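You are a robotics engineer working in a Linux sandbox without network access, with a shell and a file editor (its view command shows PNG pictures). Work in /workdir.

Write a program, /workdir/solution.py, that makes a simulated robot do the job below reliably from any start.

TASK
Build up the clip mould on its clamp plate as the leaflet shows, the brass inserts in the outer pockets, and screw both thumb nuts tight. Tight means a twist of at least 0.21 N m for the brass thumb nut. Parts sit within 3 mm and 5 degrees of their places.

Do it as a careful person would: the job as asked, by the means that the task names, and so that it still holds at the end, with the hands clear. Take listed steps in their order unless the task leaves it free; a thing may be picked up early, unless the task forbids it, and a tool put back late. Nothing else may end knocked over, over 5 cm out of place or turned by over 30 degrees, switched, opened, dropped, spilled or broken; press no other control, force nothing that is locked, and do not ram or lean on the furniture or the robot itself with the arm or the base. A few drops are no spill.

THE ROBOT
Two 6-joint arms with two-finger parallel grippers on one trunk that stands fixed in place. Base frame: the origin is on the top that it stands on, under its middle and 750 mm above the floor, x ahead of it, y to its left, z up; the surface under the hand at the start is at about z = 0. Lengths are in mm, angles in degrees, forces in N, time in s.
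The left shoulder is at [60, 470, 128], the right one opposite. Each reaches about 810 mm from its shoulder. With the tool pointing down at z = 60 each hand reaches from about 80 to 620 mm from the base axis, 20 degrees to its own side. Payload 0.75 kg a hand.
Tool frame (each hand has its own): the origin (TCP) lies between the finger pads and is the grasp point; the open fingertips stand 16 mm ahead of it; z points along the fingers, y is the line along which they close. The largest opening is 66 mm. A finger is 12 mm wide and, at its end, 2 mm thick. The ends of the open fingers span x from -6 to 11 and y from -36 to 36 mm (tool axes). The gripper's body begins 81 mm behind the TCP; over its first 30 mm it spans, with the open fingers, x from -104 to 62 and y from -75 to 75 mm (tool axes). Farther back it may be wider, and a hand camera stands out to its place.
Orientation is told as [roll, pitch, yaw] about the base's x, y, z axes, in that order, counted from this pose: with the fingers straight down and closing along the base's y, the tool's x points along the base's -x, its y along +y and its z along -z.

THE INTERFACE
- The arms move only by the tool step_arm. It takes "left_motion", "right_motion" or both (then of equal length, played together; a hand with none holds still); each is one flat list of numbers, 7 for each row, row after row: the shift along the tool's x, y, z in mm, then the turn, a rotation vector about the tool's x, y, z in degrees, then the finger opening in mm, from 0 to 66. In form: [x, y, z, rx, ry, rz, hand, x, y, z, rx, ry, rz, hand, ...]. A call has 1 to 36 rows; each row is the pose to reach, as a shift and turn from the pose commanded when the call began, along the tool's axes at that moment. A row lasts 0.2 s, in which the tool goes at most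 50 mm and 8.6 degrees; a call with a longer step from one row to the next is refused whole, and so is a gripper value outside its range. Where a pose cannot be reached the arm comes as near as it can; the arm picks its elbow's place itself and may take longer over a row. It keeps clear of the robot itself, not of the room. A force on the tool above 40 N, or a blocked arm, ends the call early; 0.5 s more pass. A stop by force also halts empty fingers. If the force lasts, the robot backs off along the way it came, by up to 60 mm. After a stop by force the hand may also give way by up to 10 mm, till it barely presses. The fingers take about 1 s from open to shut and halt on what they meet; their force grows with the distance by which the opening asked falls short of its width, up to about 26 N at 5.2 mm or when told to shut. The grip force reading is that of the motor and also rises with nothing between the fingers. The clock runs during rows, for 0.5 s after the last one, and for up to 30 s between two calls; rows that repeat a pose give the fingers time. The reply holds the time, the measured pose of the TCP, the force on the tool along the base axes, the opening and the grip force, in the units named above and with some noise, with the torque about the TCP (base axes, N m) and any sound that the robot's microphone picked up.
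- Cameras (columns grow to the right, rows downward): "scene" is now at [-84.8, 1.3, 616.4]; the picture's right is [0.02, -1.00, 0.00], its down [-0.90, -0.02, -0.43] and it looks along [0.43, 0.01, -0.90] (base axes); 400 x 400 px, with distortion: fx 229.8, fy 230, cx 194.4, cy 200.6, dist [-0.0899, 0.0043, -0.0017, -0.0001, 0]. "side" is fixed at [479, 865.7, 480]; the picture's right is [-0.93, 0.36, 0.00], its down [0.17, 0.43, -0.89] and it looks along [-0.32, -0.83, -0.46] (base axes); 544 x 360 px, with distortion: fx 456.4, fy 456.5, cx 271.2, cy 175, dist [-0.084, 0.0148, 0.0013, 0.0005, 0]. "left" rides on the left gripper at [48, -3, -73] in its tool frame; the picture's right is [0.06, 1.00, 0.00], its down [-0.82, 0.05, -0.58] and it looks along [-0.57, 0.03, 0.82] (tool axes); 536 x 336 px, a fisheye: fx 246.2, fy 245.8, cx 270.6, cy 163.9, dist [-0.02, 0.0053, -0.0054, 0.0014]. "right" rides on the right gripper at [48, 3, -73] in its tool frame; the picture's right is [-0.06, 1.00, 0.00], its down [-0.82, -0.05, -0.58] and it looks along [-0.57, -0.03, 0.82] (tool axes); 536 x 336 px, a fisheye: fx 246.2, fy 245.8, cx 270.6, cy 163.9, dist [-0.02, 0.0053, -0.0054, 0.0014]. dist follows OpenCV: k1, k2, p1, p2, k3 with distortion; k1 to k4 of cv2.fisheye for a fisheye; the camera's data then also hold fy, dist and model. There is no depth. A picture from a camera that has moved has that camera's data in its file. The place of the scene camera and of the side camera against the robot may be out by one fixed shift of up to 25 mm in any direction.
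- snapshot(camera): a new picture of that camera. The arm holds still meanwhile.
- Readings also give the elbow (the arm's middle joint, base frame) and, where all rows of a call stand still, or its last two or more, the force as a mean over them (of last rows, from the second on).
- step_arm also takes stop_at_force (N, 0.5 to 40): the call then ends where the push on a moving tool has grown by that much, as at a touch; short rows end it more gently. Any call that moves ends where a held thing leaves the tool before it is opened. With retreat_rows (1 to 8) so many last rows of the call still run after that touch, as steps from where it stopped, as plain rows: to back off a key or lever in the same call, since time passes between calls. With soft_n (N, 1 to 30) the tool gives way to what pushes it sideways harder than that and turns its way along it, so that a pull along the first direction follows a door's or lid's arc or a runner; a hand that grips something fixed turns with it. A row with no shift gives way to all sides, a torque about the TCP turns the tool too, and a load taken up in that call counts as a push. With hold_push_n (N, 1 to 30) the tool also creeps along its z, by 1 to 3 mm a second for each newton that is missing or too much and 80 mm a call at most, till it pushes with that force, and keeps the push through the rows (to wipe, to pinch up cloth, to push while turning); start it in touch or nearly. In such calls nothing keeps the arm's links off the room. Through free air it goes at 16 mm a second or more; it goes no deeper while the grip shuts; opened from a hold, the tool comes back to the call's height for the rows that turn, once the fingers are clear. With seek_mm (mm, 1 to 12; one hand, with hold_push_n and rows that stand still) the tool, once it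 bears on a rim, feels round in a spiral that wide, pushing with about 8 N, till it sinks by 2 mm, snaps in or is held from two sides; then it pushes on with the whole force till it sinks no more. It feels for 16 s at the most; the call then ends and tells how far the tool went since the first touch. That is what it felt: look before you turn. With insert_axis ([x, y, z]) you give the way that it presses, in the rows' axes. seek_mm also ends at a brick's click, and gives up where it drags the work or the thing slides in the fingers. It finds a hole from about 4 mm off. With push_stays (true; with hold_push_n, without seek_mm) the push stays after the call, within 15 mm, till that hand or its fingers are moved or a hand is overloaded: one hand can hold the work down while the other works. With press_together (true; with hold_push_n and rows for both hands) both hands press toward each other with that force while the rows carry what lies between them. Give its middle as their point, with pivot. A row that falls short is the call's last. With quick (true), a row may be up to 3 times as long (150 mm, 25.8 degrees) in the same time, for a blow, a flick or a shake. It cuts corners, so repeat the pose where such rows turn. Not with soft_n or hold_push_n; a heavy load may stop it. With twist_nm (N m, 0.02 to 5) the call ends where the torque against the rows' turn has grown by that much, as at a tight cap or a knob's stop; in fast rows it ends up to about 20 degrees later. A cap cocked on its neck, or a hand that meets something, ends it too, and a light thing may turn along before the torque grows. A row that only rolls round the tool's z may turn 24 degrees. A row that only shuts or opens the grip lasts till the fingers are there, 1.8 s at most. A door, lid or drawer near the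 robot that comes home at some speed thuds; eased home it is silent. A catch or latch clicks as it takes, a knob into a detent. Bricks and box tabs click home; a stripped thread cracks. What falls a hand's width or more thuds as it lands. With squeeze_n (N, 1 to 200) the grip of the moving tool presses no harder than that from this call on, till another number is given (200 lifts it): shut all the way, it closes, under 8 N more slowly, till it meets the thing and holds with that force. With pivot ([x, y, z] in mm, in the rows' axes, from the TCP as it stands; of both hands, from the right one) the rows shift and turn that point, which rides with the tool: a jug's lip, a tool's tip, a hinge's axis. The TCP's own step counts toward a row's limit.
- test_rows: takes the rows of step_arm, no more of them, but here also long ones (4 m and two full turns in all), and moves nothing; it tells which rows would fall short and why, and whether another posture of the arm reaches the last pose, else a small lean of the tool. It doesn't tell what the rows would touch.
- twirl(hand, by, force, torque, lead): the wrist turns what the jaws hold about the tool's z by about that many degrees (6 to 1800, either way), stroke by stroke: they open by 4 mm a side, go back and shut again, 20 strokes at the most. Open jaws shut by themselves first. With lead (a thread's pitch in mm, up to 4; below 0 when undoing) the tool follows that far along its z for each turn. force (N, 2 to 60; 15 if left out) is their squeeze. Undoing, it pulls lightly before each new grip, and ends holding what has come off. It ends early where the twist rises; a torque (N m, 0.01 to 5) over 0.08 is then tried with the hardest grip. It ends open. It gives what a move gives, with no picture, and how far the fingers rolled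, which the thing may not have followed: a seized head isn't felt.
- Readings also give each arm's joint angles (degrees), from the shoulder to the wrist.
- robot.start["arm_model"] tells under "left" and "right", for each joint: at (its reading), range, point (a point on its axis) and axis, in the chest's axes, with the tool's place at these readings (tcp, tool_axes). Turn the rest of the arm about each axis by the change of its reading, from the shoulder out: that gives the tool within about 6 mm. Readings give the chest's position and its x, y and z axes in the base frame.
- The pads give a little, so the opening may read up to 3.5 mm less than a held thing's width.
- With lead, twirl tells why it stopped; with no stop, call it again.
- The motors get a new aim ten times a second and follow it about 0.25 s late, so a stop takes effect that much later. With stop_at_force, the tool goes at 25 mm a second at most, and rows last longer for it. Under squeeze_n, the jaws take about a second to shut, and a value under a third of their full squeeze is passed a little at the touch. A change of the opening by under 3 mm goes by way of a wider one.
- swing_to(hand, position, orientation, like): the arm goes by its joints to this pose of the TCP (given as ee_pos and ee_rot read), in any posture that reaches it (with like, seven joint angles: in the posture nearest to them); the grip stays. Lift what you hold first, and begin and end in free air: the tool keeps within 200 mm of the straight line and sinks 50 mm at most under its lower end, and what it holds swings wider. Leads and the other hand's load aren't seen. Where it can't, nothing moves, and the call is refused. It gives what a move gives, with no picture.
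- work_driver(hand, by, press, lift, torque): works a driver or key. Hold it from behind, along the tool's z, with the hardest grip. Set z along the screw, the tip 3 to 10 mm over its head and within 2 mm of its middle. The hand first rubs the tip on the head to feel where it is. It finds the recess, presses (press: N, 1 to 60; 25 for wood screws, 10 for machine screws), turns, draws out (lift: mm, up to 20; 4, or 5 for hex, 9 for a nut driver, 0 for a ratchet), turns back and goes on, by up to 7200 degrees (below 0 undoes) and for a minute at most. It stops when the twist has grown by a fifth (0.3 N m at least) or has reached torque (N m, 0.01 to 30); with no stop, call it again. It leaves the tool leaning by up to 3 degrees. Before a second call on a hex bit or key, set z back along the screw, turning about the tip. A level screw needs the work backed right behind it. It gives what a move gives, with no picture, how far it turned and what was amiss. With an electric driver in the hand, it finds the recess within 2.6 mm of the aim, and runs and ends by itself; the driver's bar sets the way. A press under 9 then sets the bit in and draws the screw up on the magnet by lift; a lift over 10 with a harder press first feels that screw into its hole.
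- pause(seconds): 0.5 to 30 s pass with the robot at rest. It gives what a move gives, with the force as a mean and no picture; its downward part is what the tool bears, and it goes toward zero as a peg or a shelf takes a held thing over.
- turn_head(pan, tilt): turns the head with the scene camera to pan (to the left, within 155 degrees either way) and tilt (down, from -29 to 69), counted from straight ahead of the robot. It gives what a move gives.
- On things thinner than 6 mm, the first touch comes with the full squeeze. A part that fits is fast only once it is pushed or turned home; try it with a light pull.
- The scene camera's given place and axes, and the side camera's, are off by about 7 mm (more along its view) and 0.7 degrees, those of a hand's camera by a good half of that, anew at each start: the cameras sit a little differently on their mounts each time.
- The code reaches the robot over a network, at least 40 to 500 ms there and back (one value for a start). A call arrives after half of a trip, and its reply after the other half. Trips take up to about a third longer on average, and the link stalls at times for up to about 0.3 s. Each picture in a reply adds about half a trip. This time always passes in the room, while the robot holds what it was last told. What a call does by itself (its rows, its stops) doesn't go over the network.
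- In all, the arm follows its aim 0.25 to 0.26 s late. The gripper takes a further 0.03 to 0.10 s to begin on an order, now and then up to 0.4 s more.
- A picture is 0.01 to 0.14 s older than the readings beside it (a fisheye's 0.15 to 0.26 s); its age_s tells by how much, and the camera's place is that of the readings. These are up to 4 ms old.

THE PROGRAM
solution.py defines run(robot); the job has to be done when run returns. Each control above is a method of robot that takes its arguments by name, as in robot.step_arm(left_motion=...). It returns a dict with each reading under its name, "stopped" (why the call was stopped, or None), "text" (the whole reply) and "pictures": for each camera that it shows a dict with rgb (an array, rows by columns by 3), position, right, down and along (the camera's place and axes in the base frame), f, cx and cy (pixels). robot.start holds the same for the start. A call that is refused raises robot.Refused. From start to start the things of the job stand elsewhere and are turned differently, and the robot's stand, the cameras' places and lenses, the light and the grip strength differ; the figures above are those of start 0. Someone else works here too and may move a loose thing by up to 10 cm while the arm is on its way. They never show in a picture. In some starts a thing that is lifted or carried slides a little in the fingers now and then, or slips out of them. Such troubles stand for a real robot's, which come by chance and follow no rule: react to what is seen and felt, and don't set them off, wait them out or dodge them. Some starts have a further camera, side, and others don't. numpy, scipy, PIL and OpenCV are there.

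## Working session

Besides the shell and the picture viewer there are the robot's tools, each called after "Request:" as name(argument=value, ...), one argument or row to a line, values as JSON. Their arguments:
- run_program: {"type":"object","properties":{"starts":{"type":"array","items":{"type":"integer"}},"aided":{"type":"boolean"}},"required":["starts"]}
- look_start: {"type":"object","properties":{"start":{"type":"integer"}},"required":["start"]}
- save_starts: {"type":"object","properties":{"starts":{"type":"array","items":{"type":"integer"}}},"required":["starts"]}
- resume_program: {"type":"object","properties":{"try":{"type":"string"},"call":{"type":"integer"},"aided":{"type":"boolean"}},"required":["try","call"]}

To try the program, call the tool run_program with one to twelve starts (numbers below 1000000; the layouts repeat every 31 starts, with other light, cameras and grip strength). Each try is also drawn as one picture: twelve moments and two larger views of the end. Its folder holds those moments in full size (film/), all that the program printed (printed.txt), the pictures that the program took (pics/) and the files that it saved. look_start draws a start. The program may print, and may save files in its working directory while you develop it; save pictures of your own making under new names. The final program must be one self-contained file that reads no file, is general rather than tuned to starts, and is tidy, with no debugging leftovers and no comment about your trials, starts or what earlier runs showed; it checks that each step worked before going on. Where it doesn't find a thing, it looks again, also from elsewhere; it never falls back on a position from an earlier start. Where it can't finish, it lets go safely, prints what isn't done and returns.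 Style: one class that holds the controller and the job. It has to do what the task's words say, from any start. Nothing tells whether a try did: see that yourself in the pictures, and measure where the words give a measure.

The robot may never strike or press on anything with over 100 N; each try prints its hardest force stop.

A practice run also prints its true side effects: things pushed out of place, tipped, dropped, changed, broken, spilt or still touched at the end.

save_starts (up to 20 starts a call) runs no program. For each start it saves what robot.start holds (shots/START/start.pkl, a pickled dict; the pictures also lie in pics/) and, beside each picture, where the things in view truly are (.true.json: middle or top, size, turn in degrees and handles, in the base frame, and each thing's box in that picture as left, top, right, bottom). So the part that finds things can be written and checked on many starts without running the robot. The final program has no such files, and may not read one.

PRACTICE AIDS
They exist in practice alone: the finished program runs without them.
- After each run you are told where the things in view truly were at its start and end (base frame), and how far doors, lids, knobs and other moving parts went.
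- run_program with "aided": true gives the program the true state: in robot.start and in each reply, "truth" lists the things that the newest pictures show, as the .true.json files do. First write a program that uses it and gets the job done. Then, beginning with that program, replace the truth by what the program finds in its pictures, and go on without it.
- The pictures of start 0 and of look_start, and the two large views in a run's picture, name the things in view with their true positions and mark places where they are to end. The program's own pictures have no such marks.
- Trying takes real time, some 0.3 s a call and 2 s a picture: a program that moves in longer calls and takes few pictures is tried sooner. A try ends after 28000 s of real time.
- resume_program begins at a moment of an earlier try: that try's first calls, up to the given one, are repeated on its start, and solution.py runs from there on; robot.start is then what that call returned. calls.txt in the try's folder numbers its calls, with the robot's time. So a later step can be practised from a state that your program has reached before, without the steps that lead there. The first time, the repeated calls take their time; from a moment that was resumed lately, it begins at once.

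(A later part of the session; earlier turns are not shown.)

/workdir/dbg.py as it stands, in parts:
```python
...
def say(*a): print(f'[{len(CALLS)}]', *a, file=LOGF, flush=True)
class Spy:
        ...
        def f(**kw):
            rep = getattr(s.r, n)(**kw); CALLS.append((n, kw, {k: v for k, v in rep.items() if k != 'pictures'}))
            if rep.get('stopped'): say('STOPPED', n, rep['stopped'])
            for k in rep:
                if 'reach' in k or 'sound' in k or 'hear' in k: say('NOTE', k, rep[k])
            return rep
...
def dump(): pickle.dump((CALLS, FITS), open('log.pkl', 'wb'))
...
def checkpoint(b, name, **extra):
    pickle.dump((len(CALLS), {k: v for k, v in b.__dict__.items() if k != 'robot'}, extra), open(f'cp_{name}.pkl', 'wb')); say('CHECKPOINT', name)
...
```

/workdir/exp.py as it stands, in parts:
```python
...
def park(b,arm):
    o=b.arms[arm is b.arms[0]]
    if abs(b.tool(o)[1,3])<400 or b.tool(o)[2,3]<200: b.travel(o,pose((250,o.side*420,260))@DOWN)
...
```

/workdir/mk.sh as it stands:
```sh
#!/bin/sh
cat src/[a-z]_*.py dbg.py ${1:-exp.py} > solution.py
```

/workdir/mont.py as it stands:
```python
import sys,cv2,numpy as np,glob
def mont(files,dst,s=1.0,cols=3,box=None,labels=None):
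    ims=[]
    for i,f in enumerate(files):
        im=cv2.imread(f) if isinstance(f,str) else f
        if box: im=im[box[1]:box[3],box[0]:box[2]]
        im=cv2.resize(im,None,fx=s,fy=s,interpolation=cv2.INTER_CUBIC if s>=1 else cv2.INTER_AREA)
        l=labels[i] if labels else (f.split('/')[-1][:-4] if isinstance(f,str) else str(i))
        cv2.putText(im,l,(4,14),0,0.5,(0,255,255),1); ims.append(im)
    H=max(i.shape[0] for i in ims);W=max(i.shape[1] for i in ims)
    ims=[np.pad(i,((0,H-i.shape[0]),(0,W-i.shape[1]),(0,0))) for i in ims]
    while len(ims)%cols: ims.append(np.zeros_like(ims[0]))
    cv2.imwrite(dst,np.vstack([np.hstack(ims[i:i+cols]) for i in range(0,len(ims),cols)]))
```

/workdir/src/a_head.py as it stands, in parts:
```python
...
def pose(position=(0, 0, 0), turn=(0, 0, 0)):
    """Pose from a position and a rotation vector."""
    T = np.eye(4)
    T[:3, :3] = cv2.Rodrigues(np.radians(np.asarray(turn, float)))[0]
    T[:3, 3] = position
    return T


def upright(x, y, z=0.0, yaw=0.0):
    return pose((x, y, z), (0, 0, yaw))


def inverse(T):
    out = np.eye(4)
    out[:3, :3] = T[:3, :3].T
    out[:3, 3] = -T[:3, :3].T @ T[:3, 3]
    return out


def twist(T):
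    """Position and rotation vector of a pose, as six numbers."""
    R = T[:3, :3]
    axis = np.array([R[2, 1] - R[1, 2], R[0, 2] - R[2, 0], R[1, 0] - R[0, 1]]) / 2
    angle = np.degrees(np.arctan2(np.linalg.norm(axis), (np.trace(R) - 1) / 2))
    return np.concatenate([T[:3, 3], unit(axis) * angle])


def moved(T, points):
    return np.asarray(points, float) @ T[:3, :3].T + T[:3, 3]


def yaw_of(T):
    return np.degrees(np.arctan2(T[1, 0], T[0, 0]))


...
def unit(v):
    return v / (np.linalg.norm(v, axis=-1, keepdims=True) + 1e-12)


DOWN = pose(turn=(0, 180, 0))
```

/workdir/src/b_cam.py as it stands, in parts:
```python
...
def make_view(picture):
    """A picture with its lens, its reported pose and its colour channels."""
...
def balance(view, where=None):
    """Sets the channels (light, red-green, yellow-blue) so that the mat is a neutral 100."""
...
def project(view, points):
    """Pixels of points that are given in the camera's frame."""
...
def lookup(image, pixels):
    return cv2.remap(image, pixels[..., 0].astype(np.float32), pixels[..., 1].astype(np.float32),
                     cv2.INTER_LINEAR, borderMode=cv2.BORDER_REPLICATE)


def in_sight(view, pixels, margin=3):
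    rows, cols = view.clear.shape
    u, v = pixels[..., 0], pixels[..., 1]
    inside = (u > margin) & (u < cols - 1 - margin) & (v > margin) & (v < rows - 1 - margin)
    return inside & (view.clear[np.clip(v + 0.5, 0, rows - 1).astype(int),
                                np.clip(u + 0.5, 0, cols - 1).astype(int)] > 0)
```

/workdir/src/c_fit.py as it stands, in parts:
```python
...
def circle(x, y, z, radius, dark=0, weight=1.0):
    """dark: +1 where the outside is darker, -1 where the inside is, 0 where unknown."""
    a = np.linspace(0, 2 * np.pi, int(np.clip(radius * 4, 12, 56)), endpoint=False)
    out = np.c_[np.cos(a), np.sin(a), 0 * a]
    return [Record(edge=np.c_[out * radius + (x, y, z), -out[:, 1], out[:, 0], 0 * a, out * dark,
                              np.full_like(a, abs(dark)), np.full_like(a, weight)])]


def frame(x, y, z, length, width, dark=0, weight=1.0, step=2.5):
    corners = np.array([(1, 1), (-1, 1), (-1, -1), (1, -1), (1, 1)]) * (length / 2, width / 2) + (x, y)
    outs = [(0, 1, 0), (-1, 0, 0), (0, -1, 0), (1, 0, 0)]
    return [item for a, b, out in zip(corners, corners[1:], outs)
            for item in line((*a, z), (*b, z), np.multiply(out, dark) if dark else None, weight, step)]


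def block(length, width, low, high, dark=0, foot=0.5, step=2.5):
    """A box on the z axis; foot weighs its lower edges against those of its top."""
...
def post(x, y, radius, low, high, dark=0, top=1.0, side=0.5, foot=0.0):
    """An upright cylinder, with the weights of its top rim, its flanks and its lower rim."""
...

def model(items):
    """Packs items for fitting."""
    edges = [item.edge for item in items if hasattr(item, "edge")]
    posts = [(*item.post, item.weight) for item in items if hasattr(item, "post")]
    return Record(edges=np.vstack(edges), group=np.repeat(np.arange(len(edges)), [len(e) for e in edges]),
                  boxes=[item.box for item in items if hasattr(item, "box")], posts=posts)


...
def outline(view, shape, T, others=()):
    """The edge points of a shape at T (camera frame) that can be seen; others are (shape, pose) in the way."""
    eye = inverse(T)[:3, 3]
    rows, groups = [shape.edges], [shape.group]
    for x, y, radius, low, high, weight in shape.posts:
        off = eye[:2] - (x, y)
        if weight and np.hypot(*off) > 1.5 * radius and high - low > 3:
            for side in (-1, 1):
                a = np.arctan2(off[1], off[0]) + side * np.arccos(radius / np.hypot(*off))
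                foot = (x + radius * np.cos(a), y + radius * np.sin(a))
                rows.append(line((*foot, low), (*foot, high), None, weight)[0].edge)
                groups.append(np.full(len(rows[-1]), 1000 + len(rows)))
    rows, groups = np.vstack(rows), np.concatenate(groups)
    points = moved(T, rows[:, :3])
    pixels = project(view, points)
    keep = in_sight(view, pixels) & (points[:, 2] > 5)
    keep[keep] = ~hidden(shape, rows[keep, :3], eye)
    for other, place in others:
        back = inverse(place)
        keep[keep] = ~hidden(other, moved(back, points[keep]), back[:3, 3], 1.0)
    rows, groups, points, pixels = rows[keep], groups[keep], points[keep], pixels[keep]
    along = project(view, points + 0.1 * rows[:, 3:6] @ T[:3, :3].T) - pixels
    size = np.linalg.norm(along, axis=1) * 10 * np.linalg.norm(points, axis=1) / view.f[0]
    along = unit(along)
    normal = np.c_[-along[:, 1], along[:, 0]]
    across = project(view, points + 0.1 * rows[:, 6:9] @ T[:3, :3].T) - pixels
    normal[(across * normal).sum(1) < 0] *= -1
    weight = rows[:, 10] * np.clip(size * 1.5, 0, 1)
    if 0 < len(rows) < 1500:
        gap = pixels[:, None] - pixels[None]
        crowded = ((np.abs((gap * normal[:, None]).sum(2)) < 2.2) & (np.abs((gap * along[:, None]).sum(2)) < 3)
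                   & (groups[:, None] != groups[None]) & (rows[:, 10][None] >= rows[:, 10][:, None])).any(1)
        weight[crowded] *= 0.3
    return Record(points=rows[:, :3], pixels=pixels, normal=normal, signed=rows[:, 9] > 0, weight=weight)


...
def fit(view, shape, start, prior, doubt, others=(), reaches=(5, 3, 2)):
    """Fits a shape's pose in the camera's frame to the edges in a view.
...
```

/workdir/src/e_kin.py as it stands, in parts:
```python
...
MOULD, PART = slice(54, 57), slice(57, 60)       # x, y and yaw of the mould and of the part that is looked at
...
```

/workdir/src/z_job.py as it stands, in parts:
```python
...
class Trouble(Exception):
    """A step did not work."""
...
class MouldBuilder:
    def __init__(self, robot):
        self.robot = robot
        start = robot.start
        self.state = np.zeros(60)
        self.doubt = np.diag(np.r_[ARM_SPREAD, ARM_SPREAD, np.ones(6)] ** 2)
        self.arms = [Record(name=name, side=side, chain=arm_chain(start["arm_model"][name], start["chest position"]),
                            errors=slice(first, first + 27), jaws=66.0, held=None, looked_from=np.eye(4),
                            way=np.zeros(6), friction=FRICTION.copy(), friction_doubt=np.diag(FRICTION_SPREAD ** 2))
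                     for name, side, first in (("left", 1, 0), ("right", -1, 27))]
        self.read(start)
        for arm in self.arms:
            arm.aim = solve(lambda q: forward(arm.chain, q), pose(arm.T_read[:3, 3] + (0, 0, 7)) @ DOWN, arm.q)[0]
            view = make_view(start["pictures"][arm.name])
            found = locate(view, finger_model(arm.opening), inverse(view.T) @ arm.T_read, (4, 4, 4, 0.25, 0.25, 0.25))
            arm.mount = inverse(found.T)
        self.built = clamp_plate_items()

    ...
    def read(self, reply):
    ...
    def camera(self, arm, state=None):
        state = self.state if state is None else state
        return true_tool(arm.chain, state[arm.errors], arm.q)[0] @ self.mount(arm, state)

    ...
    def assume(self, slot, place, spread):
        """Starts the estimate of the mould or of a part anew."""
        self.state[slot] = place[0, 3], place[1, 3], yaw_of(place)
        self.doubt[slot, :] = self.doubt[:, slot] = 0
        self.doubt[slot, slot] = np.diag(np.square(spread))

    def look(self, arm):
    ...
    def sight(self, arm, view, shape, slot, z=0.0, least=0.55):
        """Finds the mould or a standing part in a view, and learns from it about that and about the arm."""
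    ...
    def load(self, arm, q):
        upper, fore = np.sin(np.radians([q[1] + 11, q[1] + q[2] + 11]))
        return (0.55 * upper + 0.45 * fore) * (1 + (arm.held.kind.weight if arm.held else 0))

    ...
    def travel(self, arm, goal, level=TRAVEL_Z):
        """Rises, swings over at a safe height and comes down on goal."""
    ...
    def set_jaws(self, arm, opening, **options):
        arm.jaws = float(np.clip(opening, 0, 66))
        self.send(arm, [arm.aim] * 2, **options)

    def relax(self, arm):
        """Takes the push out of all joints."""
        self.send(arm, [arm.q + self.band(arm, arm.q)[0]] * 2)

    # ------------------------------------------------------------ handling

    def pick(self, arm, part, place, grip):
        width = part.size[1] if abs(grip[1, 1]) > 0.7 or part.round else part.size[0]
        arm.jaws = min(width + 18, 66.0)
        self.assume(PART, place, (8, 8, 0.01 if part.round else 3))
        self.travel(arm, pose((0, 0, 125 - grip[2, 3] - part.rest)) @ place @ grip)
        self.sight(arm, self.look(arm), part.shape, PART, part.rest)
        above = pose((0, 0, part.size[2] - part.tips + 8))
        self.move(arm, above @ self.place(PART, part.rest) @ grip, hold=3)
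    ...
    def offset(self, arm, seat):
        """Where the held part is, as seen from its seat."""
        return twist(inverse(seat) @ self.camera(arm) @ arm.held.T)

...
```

View /workdir/v/a.png

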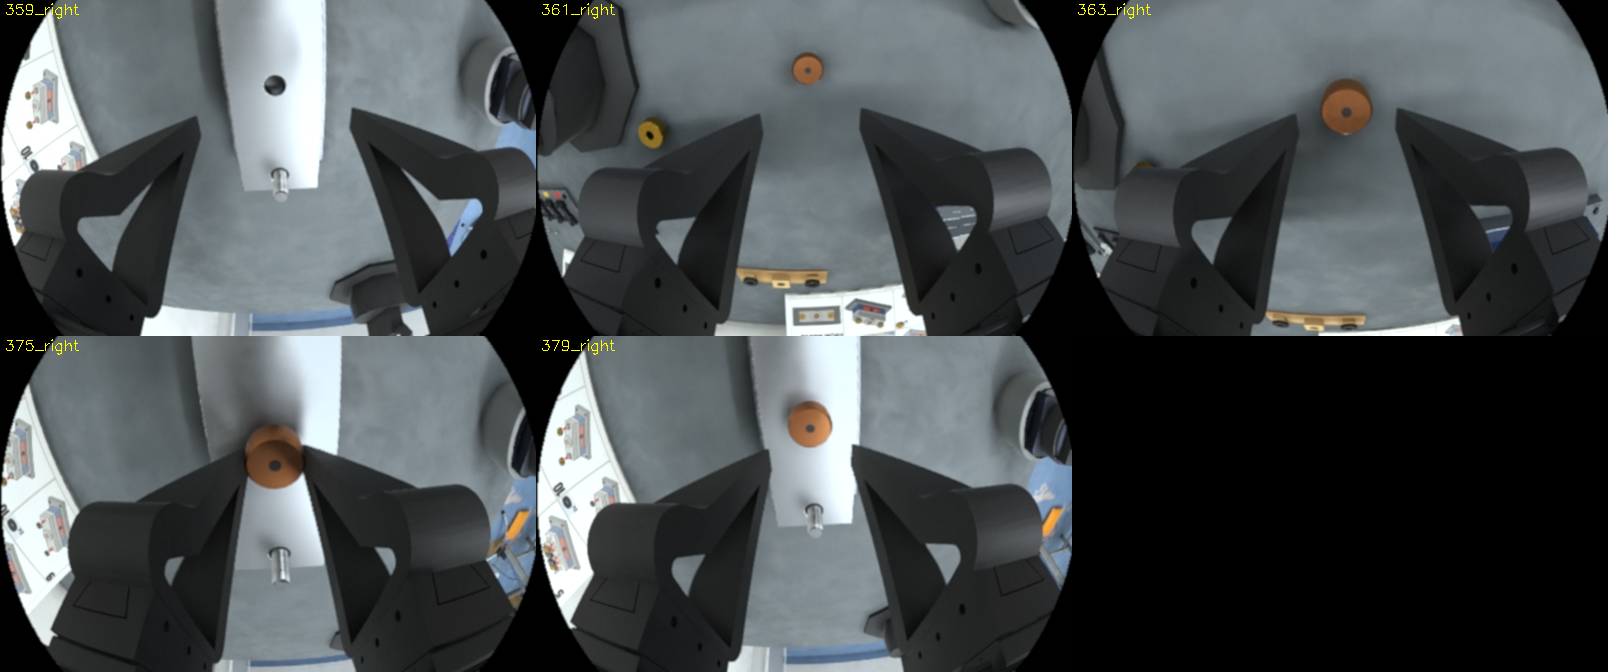

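```bash
cd /workdir; cp -r src old/src_v1; python - <<'E'
s=open('src/c_fit.py').read()
s=s.replace('''def model(items):
    """Packs items for fitting."""''','''def model(items, rest=pose()):
    """Packs items for fitting; rest is their pose in the model's frame."""''')
s=s.replace('''posts=posts)
''','''posts=posts, rest=rest)
''',1)
s=s.replace('''    eye = inverse(T)[:3, 3]
    rows, groups = [shape.edges]''','''    T = T @ shape.rest
    eye = inverse(T)[:3, 3]
    rows, groups = [shape.edges]''')
s=s.replace("back = inverse(place)","back = inverse(place @ other.rest)")
s=s.replace("return Record(points=rows[:, :3], pixels","return Record(points=moved(shape.rest, rows[:, :3]), pixels")
open('src/c_fit.py','w').write(s)
E
cat > src/f_parts.py <<'E'


# ---------------------------------------------------------------- the kit
# Each part has its origin in the middle of its underside, with x along the mould's length.

PLATE_TOP, PILLAR_TOP, STUD_TOP, STUD_X = 16.0, 87.5, 112.3, 66.0
THREAD_START, NUT_SEAT, PITCH = 104.5, 95.0, 1.5
BOTH = (-1, 1)

# Colours against the mat: red-green and yellow-blue per light, and the least and the most light.
MAT, WOOD, WHITE, BRIGHT = (0, 0, 55, 128), (0.3, 0.5, 80, 190), (0.03, 0.05, 150, 400), (0.04, 0.04, 122, 400)


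def clamp_plate_items():
    items = block(214.5, 91, 1.6, PLATE_TOP, foot=0.3, step=4)
    for a in BOTH:
        items += post(a * STUD_X, 0, 5.8, PLATE_TOP, PILLAR_TOP, top=0, foot=0.3)
        items += post(a * STUD_X, 0, 4.67, PILLAR_TOP, STUD_TOP)
        items += post(a * 29, a * 19, 3.85, PLATE_TOP, 32, top=0.5, side=0.3, foot=0.3)
        for b in BOTH:
            items += post(a * 96, b * 34, 5.15, PLATE_TOP, 18.7, -1, side=0, foot=0.5)
            items += post(a * STUD_X, b * 19, 3.05, PLATE_TOP, 22, top=0.3, side=0.3, foot=0.3)
    return items


def spacer_items():
    return (block(26, 56, 0, 34, foot=0.7) + circle(0, 0, 34, 6.3, -1)
            + circle(0, 19, 34, 3.3, -1) + circle(0, -19, 34, 3.3, -1))


def ejector_items():
    items = block(100, 56, 0, 9.5)
    for a in BOTH:
        items += circle(a * 29, a * 19, 9.5, 4.3, -1) + post(0, a * 20, 3, 9.5, 51.5, foot=0.3)
        items += post(a * 17, 0, 2, 9.5, 58, foot=0.3) + post(a * 41, 0, 2, 9.5, 58, foot=0.3)
    return items


def core_items():
    items = block(160, 56, 0, 18, 1, foot=0.3, step=3)
    for a in BOTH:
        items += circle(a * STUD_X, 0, 18, 6.15, -1) + circle(0, a * 20, 18, 3.6, -1)
        items += frame(a * 17, 0, 18, 21, 35) + frame(a * 41, 0, 18, 21, 35)
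    return items


def cover_items():
    return block(160, 56, 0, 22, 1, foot=0.3, step=3) + [
        item for x in (-STUD_X, 0, STUD_X) for item in circle(x, 0, 22, 6.15, -1)]


def insert_items():
    return block(20, 34, 0, 16, foot=0.7, step=1.5) + circle(0, 0, 16, 2.9, -1, 0.5)


def tube_items(radius, bore, low, high):
    return post(0, 0, radius, low, high, side=1, foot=0.5) + circle(0, 0, high, bore, -1)


def bush_items():
    return (post(0, 0, 12, 10.5, 23, top=0, side=1, foot=0.7) + circle(0, 0, 24.5, 10.9)
            + circle(0, 0, 24.5, 2.3, -1) + post(0, 0, 5.8, 0, 10.5, top=0, side=1, foot=0.7))


def stand_items():
    items = block(152, 44, 0, 4, foot=0, step=3) + block(26, 26, 4, 18, foot=0) + circle(0, 0, 18, 6, -1)
    return items + [Record(box=np.array([(a * 52 - 7, -13, 4), (a * 52 + 7, 13, 13)])) for a in BOTH]


def shifted(items, offset):
    out = []
    for item in items:
        if hasattr(item, "edge"):
            out.append(Record(edge=item.edge + np.r_[offset, np.zeros(8)]))
        elif hasattr(item, "box"):
            out.append(Record(box=item.box + offset))
        else:
            out.append(Record(post=np.add(item.post, (*offset[:2], 0, offset[2], offset[2])), weight=item.weight))
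    return out


def kind(name, items, size, colour, round_=False, tips=0.0, catches=(), seats=(), weight=0.0):
    """tips: height of the finger tips on the part; catches: heights at which it can catch on its way down."""
    out = Record(name=name, items=items, shape=model(items), size=np.array(size, float), colour=colour, round=round_,
                 tips=tips, catches=catches, seats=[np.array(seat, float) for seat in seats], weight=weight, stances=[])
    add_stance(out, pose(), size, 0 if round_ else 180)
    return out


def add_stance(part, rest, size, period, ground=MAT):
    """A way in which a part can rest on the table; period is the turn after which it looks the same."""
    part.stances.append(Record(kind=part, rest=rest, shape=model(part.items, rest), size=np.array(size, float),
                               period=period, ground=ground))


CLAMP_PLATE = kind("clamp plate", clamp_plate_items(), (214.5, 91, STUD_TOP), (0, -0.03, 70, 170))
STAND = kind("stand", stand_items(), (152, 44, 18), WOOD)
SPACER = kind("spacer", spacer_items(), (26, 56, 34), (-0.28, -0.72, 55, 130), False,
              18, (STUD_TOP, PILLAR_TOP, 22), [(a * STUD_X, 0, 16) for a in BOTH], 0.1)
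EJECTOR = kind("ejector plate", ejector_items(), (100, 56, 58), (1.34, 0.8, 45, 110), False,
               3, (32,), [(0, 0, 16)], 0.15)
SPRING = kind("spring", tube_items(7, 3.8, 0, 23), (14, 14, 23), (0.22, 0.72, 80, 190), True,
              12, (67.5,), [(0, a * 20, 25.5) for a in BOTH])
CORE = kind("core plate", core_items(), (160, 56, 18), BRIGHT, False,
            4, (STUD_TOP, PILLAR_TOP, 74, 67.5), [(0, 0, 50)], 0.35)
BRASS_INSERT = kind("brass insert", insert_items(), (20, 34, 16), (0.25, 0.59, 70, 200), False,
                    10, (74, 68), [(a * 41, 0, 60) for a in BOTH])
BLACK_INSERT = kind("black insert", insert_items(), (20, 34, 16), (0.02, 0, 35, 125), False,
                    10, (74, 68), [(a * 17, 0, 60) for a in BOTH])
COVER = kind("cover plate", cover_items(), (160, 56, 22), BRIGHT, False,
             7, (STUD_TOP, PILLAR_TOP, 76), [(0, 0, 68)], 0.45)
BUSH = kind("sprue bush", bush_items(), (24, 24, 24.5), (0.53, 0.58, 65, 150), True, 14, (90,), [(0, 0, 78.5)])
RING = kind("locating ring", tube_items(24, 12.2, 0, 10), (48, 48, 10), BRIGHT, True, 2.5, (104,), [(0, 0, 90)])
WASHER = kind("washer", tube_items(13, 5.4, 0, 5), (26, 26, 5), (0.08, 0.08, 20, 62), True,
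              1, (STUD_TOP,), [(a * STUD_X, 0, 90) for a in BOTH])
NUT = kind("thumb nut", tube_items(15, 5, 5.5, 17), (30, 30, 17), (0.38, 0.91, 65, 170), True,
           7, (STUD_TOP,), [(a * STUD_X, 0, THREAD_START) for a in BOTH])
add_stance(WASHER, pose((0, 0, 13)), (26, 26, 18), 0, WOOD)
add_stance(BUSH, pose((-12.25, 0, 12), (0, 90, 0)), (24.5, 24, 24), 360)
add_stance(SPRING, pose((-11.5, 0, 7), (0, 90, 0)), (23, 14, 14), 180)
ORDER = [SPACER, EJECTOR, SPRING, CORE, BRASS_INSERT, BLACK_INSERT, COVER, BUSH, RING, WASHER, NUT]
E
cat > src/g_find.py <<'E'


# ---------------------------------------------------------------- finding things on the table

TABLE = np.array([(-20, -640), (720, 700)], float)      # the part of the table that is searched


def likeness(chan, colour):
    light = np.maximum(chan[..., 0], 20)
    red, yellow, darkest, lightest = colour
    off = ((chan[..., 1] / light - red) ** 2 + (chan[..., 2] / light - yellow) ** 2
           ) / (0.09 + 0.1 * np.hypot(red, yellow)) ** 2
    off += (np.maximum(np.maximum(darkest - light, light - lightest), 0) / 10) ** 2
    return np.exp(-off / 2).astype(np.float32)


def colour_at(view, points, colour):
    """How like a colour a view is at points in the base frame, and which of them it shows."""
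    pixels = project(view, moved(inverse(view.T), points))
    return likeness(lookup(view.chan, pixels[None])[0], colour), in_sight(view, pixels)


def ground_plan(view, steepest=55):
    """The view redrawn on the table's level, with the directions of its edges as doubled angles."""
    eye = view.T[:3, 3]
    cell, reach = max(1.05 * eye[2] / view.f[0], 0.9), eye[2] * np.tan(np.radians(steepest))
    low, high = np.maximum(eye[:2] - reach, TABLE[0]), np.minimum(eye[:2] + reach, TABLE[1])
    xy = np.stack(np.meshgrid(*(np.arange(a, b, cell) for a, b in zip(low, high))), -1)
    pixels = project(view, moved(inverse(view.T), np.dstack([xy, 0 * xy[..., 0]])))
    seen = in_sight(view, pixels) & (np.linalg.norm(xy - eye[:2], axis=2) < reach)
    x, y, width, height = cv2.boundingRect(seen.astype(np.uint8))
    if min(width, height) < 10:
        return None
    xy, pixels, seen = (a[y:y + height, x:x + width] for a in (xy, pixels, seen))
    chan = lookup(view.chan, pixels)
    smooth = cv2.GaussianBlur(chan, (0, 0), 0.8)
    dx, dy = (cv2.Sobel(smooth, cv2.CV_32F, *d, scale=1 / 8) for d in ((1, 0), (0, 1)))
    size = np.sqrt((dx ** 2 + dy ** 2).sum(2)) + 1e-3
    edges = np.dstack([(dx ** 2 - dy ** 2).sum(2), (2 * dx * dy).sum(2)]) * (seen / size / (size + 5))[..., None]
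    return Record(xy=xy, cell=cell, chan=chan, seen=seen, edges=edges.astype(np.float32))


def pattern(shape):
    """The edges of a shape's main level as seen from straight above: places, directions, weights, level."""
    if not hasattr(shape, "pattern"):
        sky = Record(f=np.full(2, 2000.0), c=np.full(2, 300.0), k=np.zeros(5), fisheye=False, clear=np.ones((600, 600)))
        seen = outline(sky, shape, inverse(pose((0, 0, 2000), (180, 0, 0))))
        z = seen.points[:, 2]
        level = z[((np.abs(z[:, None] - z) < 3) @ seen.weight).argmax()]
        keep = np.abs(z - level) < 4
        shape.pattern = (seen.points[keep, :2], np.arctan2(-seen.normal[keep, 1], seen.normal[keep, 0]),
                         seen.weight[keep] / seen.weight[keep].sum(), level)
    return shape.pattern


def guesses(view, plan, stance, most=4):
    """The places on the table where the edges and the colours suit a stance best."""
    points, angles, weights, level = pattern(stance.shape)
    eye = view.T[:3, 3]
    swell = eye[2] / (eye[2] - level)
    points = points * swell / plan.cell
    radius, narrow = int(np.linalg.norm(points, axis=1).max()) + 3, int(0.7 * stance.size[:2].min() / plan.cell)
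    colour = likeness(plan.chan, stance.kind.colour) * plan.seen
    x, y, width, height = cv2.boundingRect((cv2.blur(colour, (narrow, narrow)) > 0.25).astype(np.uint8))
    if not width:
        return []
    image = cv2.copyMakeBorder(np.dstack([plan.edges, colour]), *[radius] * 4, cv2.BORDER_CONSTANT)
    image = image[y:y + height + 2 * radius, x:x + width + 2 * radius]
    yaws = np.linspace(0, stance.period, int(stance.period * radius / 170) + 1, endpoint=False)
    scores = []
    for yaw in np.radians(yaws):
        at = np.round(points @ [[np.cos(yaw), np.sin(yaw)], [-np.sin(yaw), np.cos(yaw)]]).astype(np.int32) + radius
        edges, face = np.zeros((2 * radius + 1,) * 2 + (2,), np.float32), np.zeros((2 * radius + 1,) * 2, np.float32)
        np.add.at(edges, (at[:, 1], at[:, 0]), np.c_[np.cos(2 * (angles + yaw)), np.sin(2 * (angles + yaw))] * weights[:, None])
        cv2.fillConvexPoly(face, cv2.convexHull(at), 1)
        scores.append(cv2.matchTemplate(image, np.dstack([edges, face * (0.4 / face.sum())]), cv2.TM_CCORR))
    score, best, found = np.max(scores, axis=0), np.argmax(scores, axis=0), []
    while len(found) < most and score.max() > 0.5:
        row, col = np.unravel_index(score.argmax(), score.shape)
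        middle = eye[:2] + (plan.xy[y + row, x + col] - eye[:2]) / swell
        found.append((score[row, col], upright(*middle, 0, yaws[best[row, col]])))
        cv2.circle(score, (int(col), int(row)), narrow, 0, -1)
    return found


def rim(stance, grow, z):
    """Points round a stance's footprint, so far outside it."""
    a = np.linspace(0, 2 * np.pi, 32, endpoint=False)
    way = np.c_[np.cos(a), np.sin(a)]
    if stance.period:
        way /= np.abs(way).max(1, keepdims=True)
    return np.c_[way * (stance.size[:2] / 2 + grow), np.full(32, z)]


def verify(view, stance, place, others=(), spread=1.0):
    """Fits a stance near a place, and weighs its edges, its colour and the ground round it."""
    prior = inverse(view.T) @ place
    doubt = np.diag(np.square([4, 4, 2.5 * spread, spread, spread, 6 if stance.period else 0.01]))
    found = fit(view, stance.shape, prior, prior, doubt, others, (3, 2))
    T, level = view.T @ found.T, pattern(stance.shape)[3]
    face, shown = colour_at(view, moved(T, rim(stance, -0.13 * stance.size[:2].min(), level)), stance.kind.colour)
    ground, open_ = colour_at(view, moved(T, rim(stance, 5 + 0.1 * level, level)), stance.ground)
    return Record(kind=stance.kind, stance=stance, T=upright(*T[:2, 3], 0, yaw_of(T)), share=found.share,
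                  merit=found.count * (2 - 1 / max(found.share, 0.01)), shown=shown.mean(), rms=found.rms,
                  face=face[shown].sum() / max(shown.sum(), 1), ground=ground[open_].sum() / max(open_.sum(), 1),
                  distance=np.linalg.norm(found.T[:3, 3]), stray=found.stray)
E
cat > t_mould.py <<'E'
from dev import *
import time
ims=[]
for s in range(31):
    st=pickle.load(open(f'shots/{s}/start.pkl','rb'));v=make_view(st['pictures']['scene']);t=time.time()
    plan=ground_plan(v);g=guesses(v,plan,CLAMP_PLATE.stances[0])
    r=[verify(v,CLAMP_PLATE.stances[0],T) for _,T in g]
    print(s,f'{time.time()-t:.1f}s',plan.xy.shape[:2],*[f'| {a:.2f} {x.T[:2,3].round()} {yaw_of(x.T):.0f} sh {x.share:.2f} m {x.merit:.0f} f {x.face:.2f} g {x.ground:.2f}' for (a,_),x in zip(g[:2],r)])
E
python t_mould.py
```

```text
0 1.3s (476, 263) | 0.72 [278.  -2.] 90 sh 0.75 m 135 f 0.88 g 0.90 | 0.57 [279. -64.] 90 sh 0.24 m -145 f 0.91 g 0.90
1 1.2s (491, 271) | 0.63 [278.   3.] 89 sh 0.59 m 49 f 0.86 g 0.84 | 0.56 [466. 466.] 60 sh 0.34 m -80 f 0.79 g 0.99
2 1.2s (478, 264) | 0.65 [282.  -8.] 89 sh 0.55 m 30 f 0.78 g 0.80 | 0.53 [183. -27.] 90 sh 0.25 m -123 f 0.90 g 0.71
3 1.0s (436, 246) | 0.65 [287. -43.] 89 sh 0.56 m 33 f 0.88 g 0.88 | 0.56 [402. 186.] 44 sh 0.36 m -70 f 0.79 g 0.98
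4 1.2s (456, 258) | 0.63 [280. 102.] 90 sh 0.56 m 33 f 0.81 g 0.83 | 0.57 [336. 510.] 77 sh 0.39 m -54 f 0.84 g 0.95
5 1.2s (445, 271) | 0.76 [264. -51.] 91 sh 0.83 m 179 f 0.83 g 0.88 | 0.57 [576. 200.] 9 sh 0.37 m -71 f 0.91 g 0.46
6 1.1s (440, 243) | 0.65 [214. -47.] 90 sh 0.82 m 156 f 0.88 g 0.98 | 0.60 [578. 183.] 8 sh 0.30 m -102 f 0.85 g 0.65
7 1.5s (519, 289) | 0.58 [293.   1.] 89 sh 0.50 m 3 f 0.88 g 0.92 | 0.55 [ 516. -195.] 93 sh 0.31 m -102 f 0.78 g 0.58
8 1.1s (467, 258) | 0.81 [219.  50.] 91 sh 0.89 m 197 f 0.82 g 0.96 | 0.56 [ 579. -157.] 176 sh 0.27 m -119 f 0.82 g 0.63
9 1.1s (442, 244) | 0.66 [279. -45.] 89 sh 0.67 m 91 f 0.89 g 0.94 | 0.54 [434. 268.] 174 sh 0.35 m -77 f 0.83 g 0.93
10 1.0s (438, 242) | 0.70 [268.  96.] 91 sh 0.84 m 179 f 0.84 g 0.95 | 0.56 [463.  43.] 100 sh 0.44 m -29 f 0.77 g 0.72
11 1.0s (413, 250) | 0.61 [274. 202.] 90 sh 0.54 m 22 f 0.85 g 0.91 | 0.55 [371. 250.] 90 sh 0.35 m -80 f 0.89 g 0.88
12 1.0s (443, 245) | 0.71 [271.   8.] 90 sh 0.87 m 199 f 0.79 g 0.88 | 0.57 [272.  79.] 90 sh 0.32 m -93 f 0.81 g 0.94
13 1.1s (453, 258) | 0.72 [214.   3.] 90 sh 0.87 m 193 f 0.83 g 0.95 | 0.57 [278. -57.] 2 sh 0.38 m -66 f 0.79 g 0.89
14 1.1s (457, 252) | 0.76 [278.  53.] 89 sh 0.88 m 204 f 0.81 g 0.95 | 0.56 [481. 128.] 89 sh 0.38 m -64 f 0.79 g 0.56
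15 1.0s (428, 237) | 0.78 [220. -48.] 89 sh 0.82 m 154 f 0.88 g 0.98 | 0.57 [ 573. -339.] 165 sh 0.22 m -138 f 0.93 g 0.68
16 1.1s (455, 251) | 0.88 [279.  -7.] 90 sh 0.92 m 223 f 0.83 g 0.79 | 0.58 [577. 233.] 11 sh 0.38 m -60 f 0.86 g 0.60
17 1.0s (411, 245) | 0.60 [272. 202.] 90 sh 0.84 m 178 f 0.75 g 0.77 | 0.51 [334. 144.] 3 sh 0.35 m -80 f 0.67 g 0.77
18 1.0s (439, 243) | 0.69 [216.  10.] 91 sh 0.75 m 117 f 0.90 g 0.98 | 0.58 [214.  77.] 91 sh 0.31 m -92 f 0.93 g 0.82
19 1.2s (466, 262) | 0.80 [274.  99.] 90 sh 0.80 m 169 f 0.85 g 0.86 | 0.57 [487.  53.] 94 sh 0.25 m -129 f 0.83 g 0.66
20 1.1s (451, 253) | 0.70 [276. -52.] 90 sh 0.77 m 148 f 0.83 g 0.84 | 0.55 [450. 522.] 1 sh 0.18 m -168 f 0.92 g 0.75
21 1.3s (491, 288) | 0.63 [225.  52.] 90 sh 0.61 m 60 f 0.86 g 0.95 | 0.57 [382.  39.] 2 sh 0.32 m -100 f 0.73 g 0.57
22 1.4s (503, 288) | 0.76 [225.   1.] 90 sh 0.85 m 195 f 0.81 g 0.92 | 0.58 [580. 231.] 11 sh 0.26 m -131 f 0.90 g 0.64
23 1.3s (451, 278) | 0.69 [219. -42.] 89 sh 0.77 m 147 f 0.84 g 0.94 | 0.55 [579. 238.] 11 sh 0.34 m -88 f 0.75 g 0.46
24 1.3s (493, 284) | 0.68 [273.  -7.] 90 sh 0.65 m 84 f 0.86 g 0.86 | 0.56 [273. -73.] 90 sh 0.31 m -110 f 0.88 g 0.90
25 1.1s (466, 269) | 0.66 [267. 107.] 90 sh 0.56 m 33 f 0.82 g 0.85 | 0.57 [519. 403.] 20 sh 0.33 m -89 f 0.79 g 0.80
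26 1.0s (484, 267) | 0.62 [282. -14.] 90 sh 0.53 m 18 f 0.87 g 0.87 | 0.55 [512. 235.] 79 sh 0.45 m -28 f 0.79 g 0.88
27 1.2s (486, 281) | 0.69 [275. -11.] 90 sh 0.75 m 144 f 0.86 g 0.90 | 0.57 [578. 237.] 11 sh 0.31 m -101 f 0.87 g 0.71
28 1.0s (454, 251) | 0.68 [274.  10.] 90 sh 0.72 m 120 f 0.83 g 0.89 | 0.53 [260. 594.] 0 sh 0.19 m -164 f 0.94 g 0.58
29 0.9s (432, 239) | 0.71 [267.  60.] 89 sh 0.78 m 144 f 0.87 g 0.95 | 0.56 [467. 128.] 87 sh 0.35 m -77 f 0.73 g 0.56
30 1.0s (468, 264) | 0.70 [266.  -3.] 90 sh 0.55 m 28 f 0.91 g 0.92 | 0.55 [266.  69.] 90 sh 0.18 m -172 f 0.91 g 0.93
```

```bash
cd /workdir; python - <<'E'
s=open('src/z_job.py').read()
s=s.replace('''    # ------------------------------------------------------------ handling
''','''    def park(self, arm):
        if not arm.parked:
            self.travel(arm, upright(230, arm.side * 450, 280) @ DOWN)
            arm.parked = True

    def use(self, arm):
        """Clears the way for an arm."""
        self.park(self.arms[arm is self.arms[0]])
        arm.parked = False

    # ------------------------------------------------------------ getting to know the table

    def find_mould(self):
        """Finds the clamp plate roughly, with the head's camera."""
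        plate = CLAMP_PLATE.stances[0]
        for pan, tilt in ((0, 60), (25, 55), (-25, 55)):
            self.robot.turn_head(pan=pan, tilt=tilt)
            view = make_view(self.robot.snapshot(camera="scene")["pictures"]["scene"])
            fits = [verify(view, plate, place) for _, place in guesses(view, ground_plan(view), plate)]
            best = max(fits, key=lambda found: found.share, default=None)
            if best and best.share > 0.5:
                return view, best.T
        raise Trouble("the clamp plate is not to be seen")

    def viewpoint(self, arm, point, z, turn):
        """A pose of the tool at height z from which its camera sees a point on the table."""
        foot = arm.chain.points[0, :2]
        heading = np.arctan2(*(point - foot)[::-1]) + np.radians(turn)
        at = point - (0.27 * z - 30) * np.array([np.cos(heading), np.sin(heading)])
        if np.linalg.norm(at - foot) > 550:
            at = foot + unit(at - foot) * 550
            heading = np.arctan2(*(point - at)[::-1]) + np.radians(np.clip(turn, -12, 12))
        return upright(*at, z, np.degrees(heading)) @ DOWN

    def calibrate(self, arm):
        """Learns how an arm's readings err by looking at the mould from several sides."""
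        self.use(arm)
        seen = 0
        for z, turn in ((250, 0), (190, 70), (165, -70), (220, 35), (220, -35), (300, 0)):
            self.travel(arm, self.viewpoint(arm, self.state[MOULD][:2], z, turn))
            seen += self.sight(arm, self.look(arm), model(self.built), MOULD)
            if seen == 3:
                return
        raise Trouble("the clamp plate is not to be seen")

    # ------------------------------------------------------------ handling
''')
s=s.replace("held=None, looked_from","held=None, parked=False, looked_from")
open('src/z_job.py','w').write(s)
s=open('dbg.py').read()
s+='''VIEWS=[]
_make_view=make_view
def make_view(p):
    v=_make_view(p);v.call=len(CALLS);VIEWS.append(v);return v
def dump_views(): pickle.dump([dict(call=v.call,T=v.T,rgb=v.rgb.astype(np.uint8),f=v.f,c=v.c,k=v.k,fisheye=v.fisheye,clear=np.packbits(v.clear,axis=1)) for v in VIEWS],open('views.pkl','wb'))
'''
open('dbg.py','w').write(s)
E
cat >> dev.py <<'E'
def views(run):
    out=[]
    for d in pickle.load(open(glob.glob(f'/workdir/runs/{run}*')[0]+'/views.pkl','rb')):
        v=Record(**d);v.rgb=v.rgb.astype(np.float32);v.clear=np.unpackbits(v.clear,axis=1)[:,:v.rgb.shape[1]].copy();balance(v);out.append(v)
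    return out
E
cat > exp2.py <<'E'
def run(robot):
    b=MouldBuilder(Spy(robot));L,R=b.arms
    try:
        b.park(L);b.park(R);scene,T=b.find_mould();say('mould',twist(T))
        b.assume(MOULD,T,(12,12,1.5))
        for a in sorted(b.arms,key=lambda a:-a.side*T[1,3]):
            b.calibrate(a);say(a.name,b.state[a.errors][:15],b.state[MOULD])
            for x,y,yaw in ((300,20,90),(300,170,90),(300,320,90),(300,460,90),(400,240,0),(270,220,0),(130,220,0)):
                b.travel(a,upright(x,y*a.side,290,yaw*a.side)@DOWN);b.look(a)
        checkpoint(b,'swept')
    except Trouble as t: print('trouble',t)
    finally: dump();dump_views()
E
./mk.sh exp2.py
```

```text
(no output)
```

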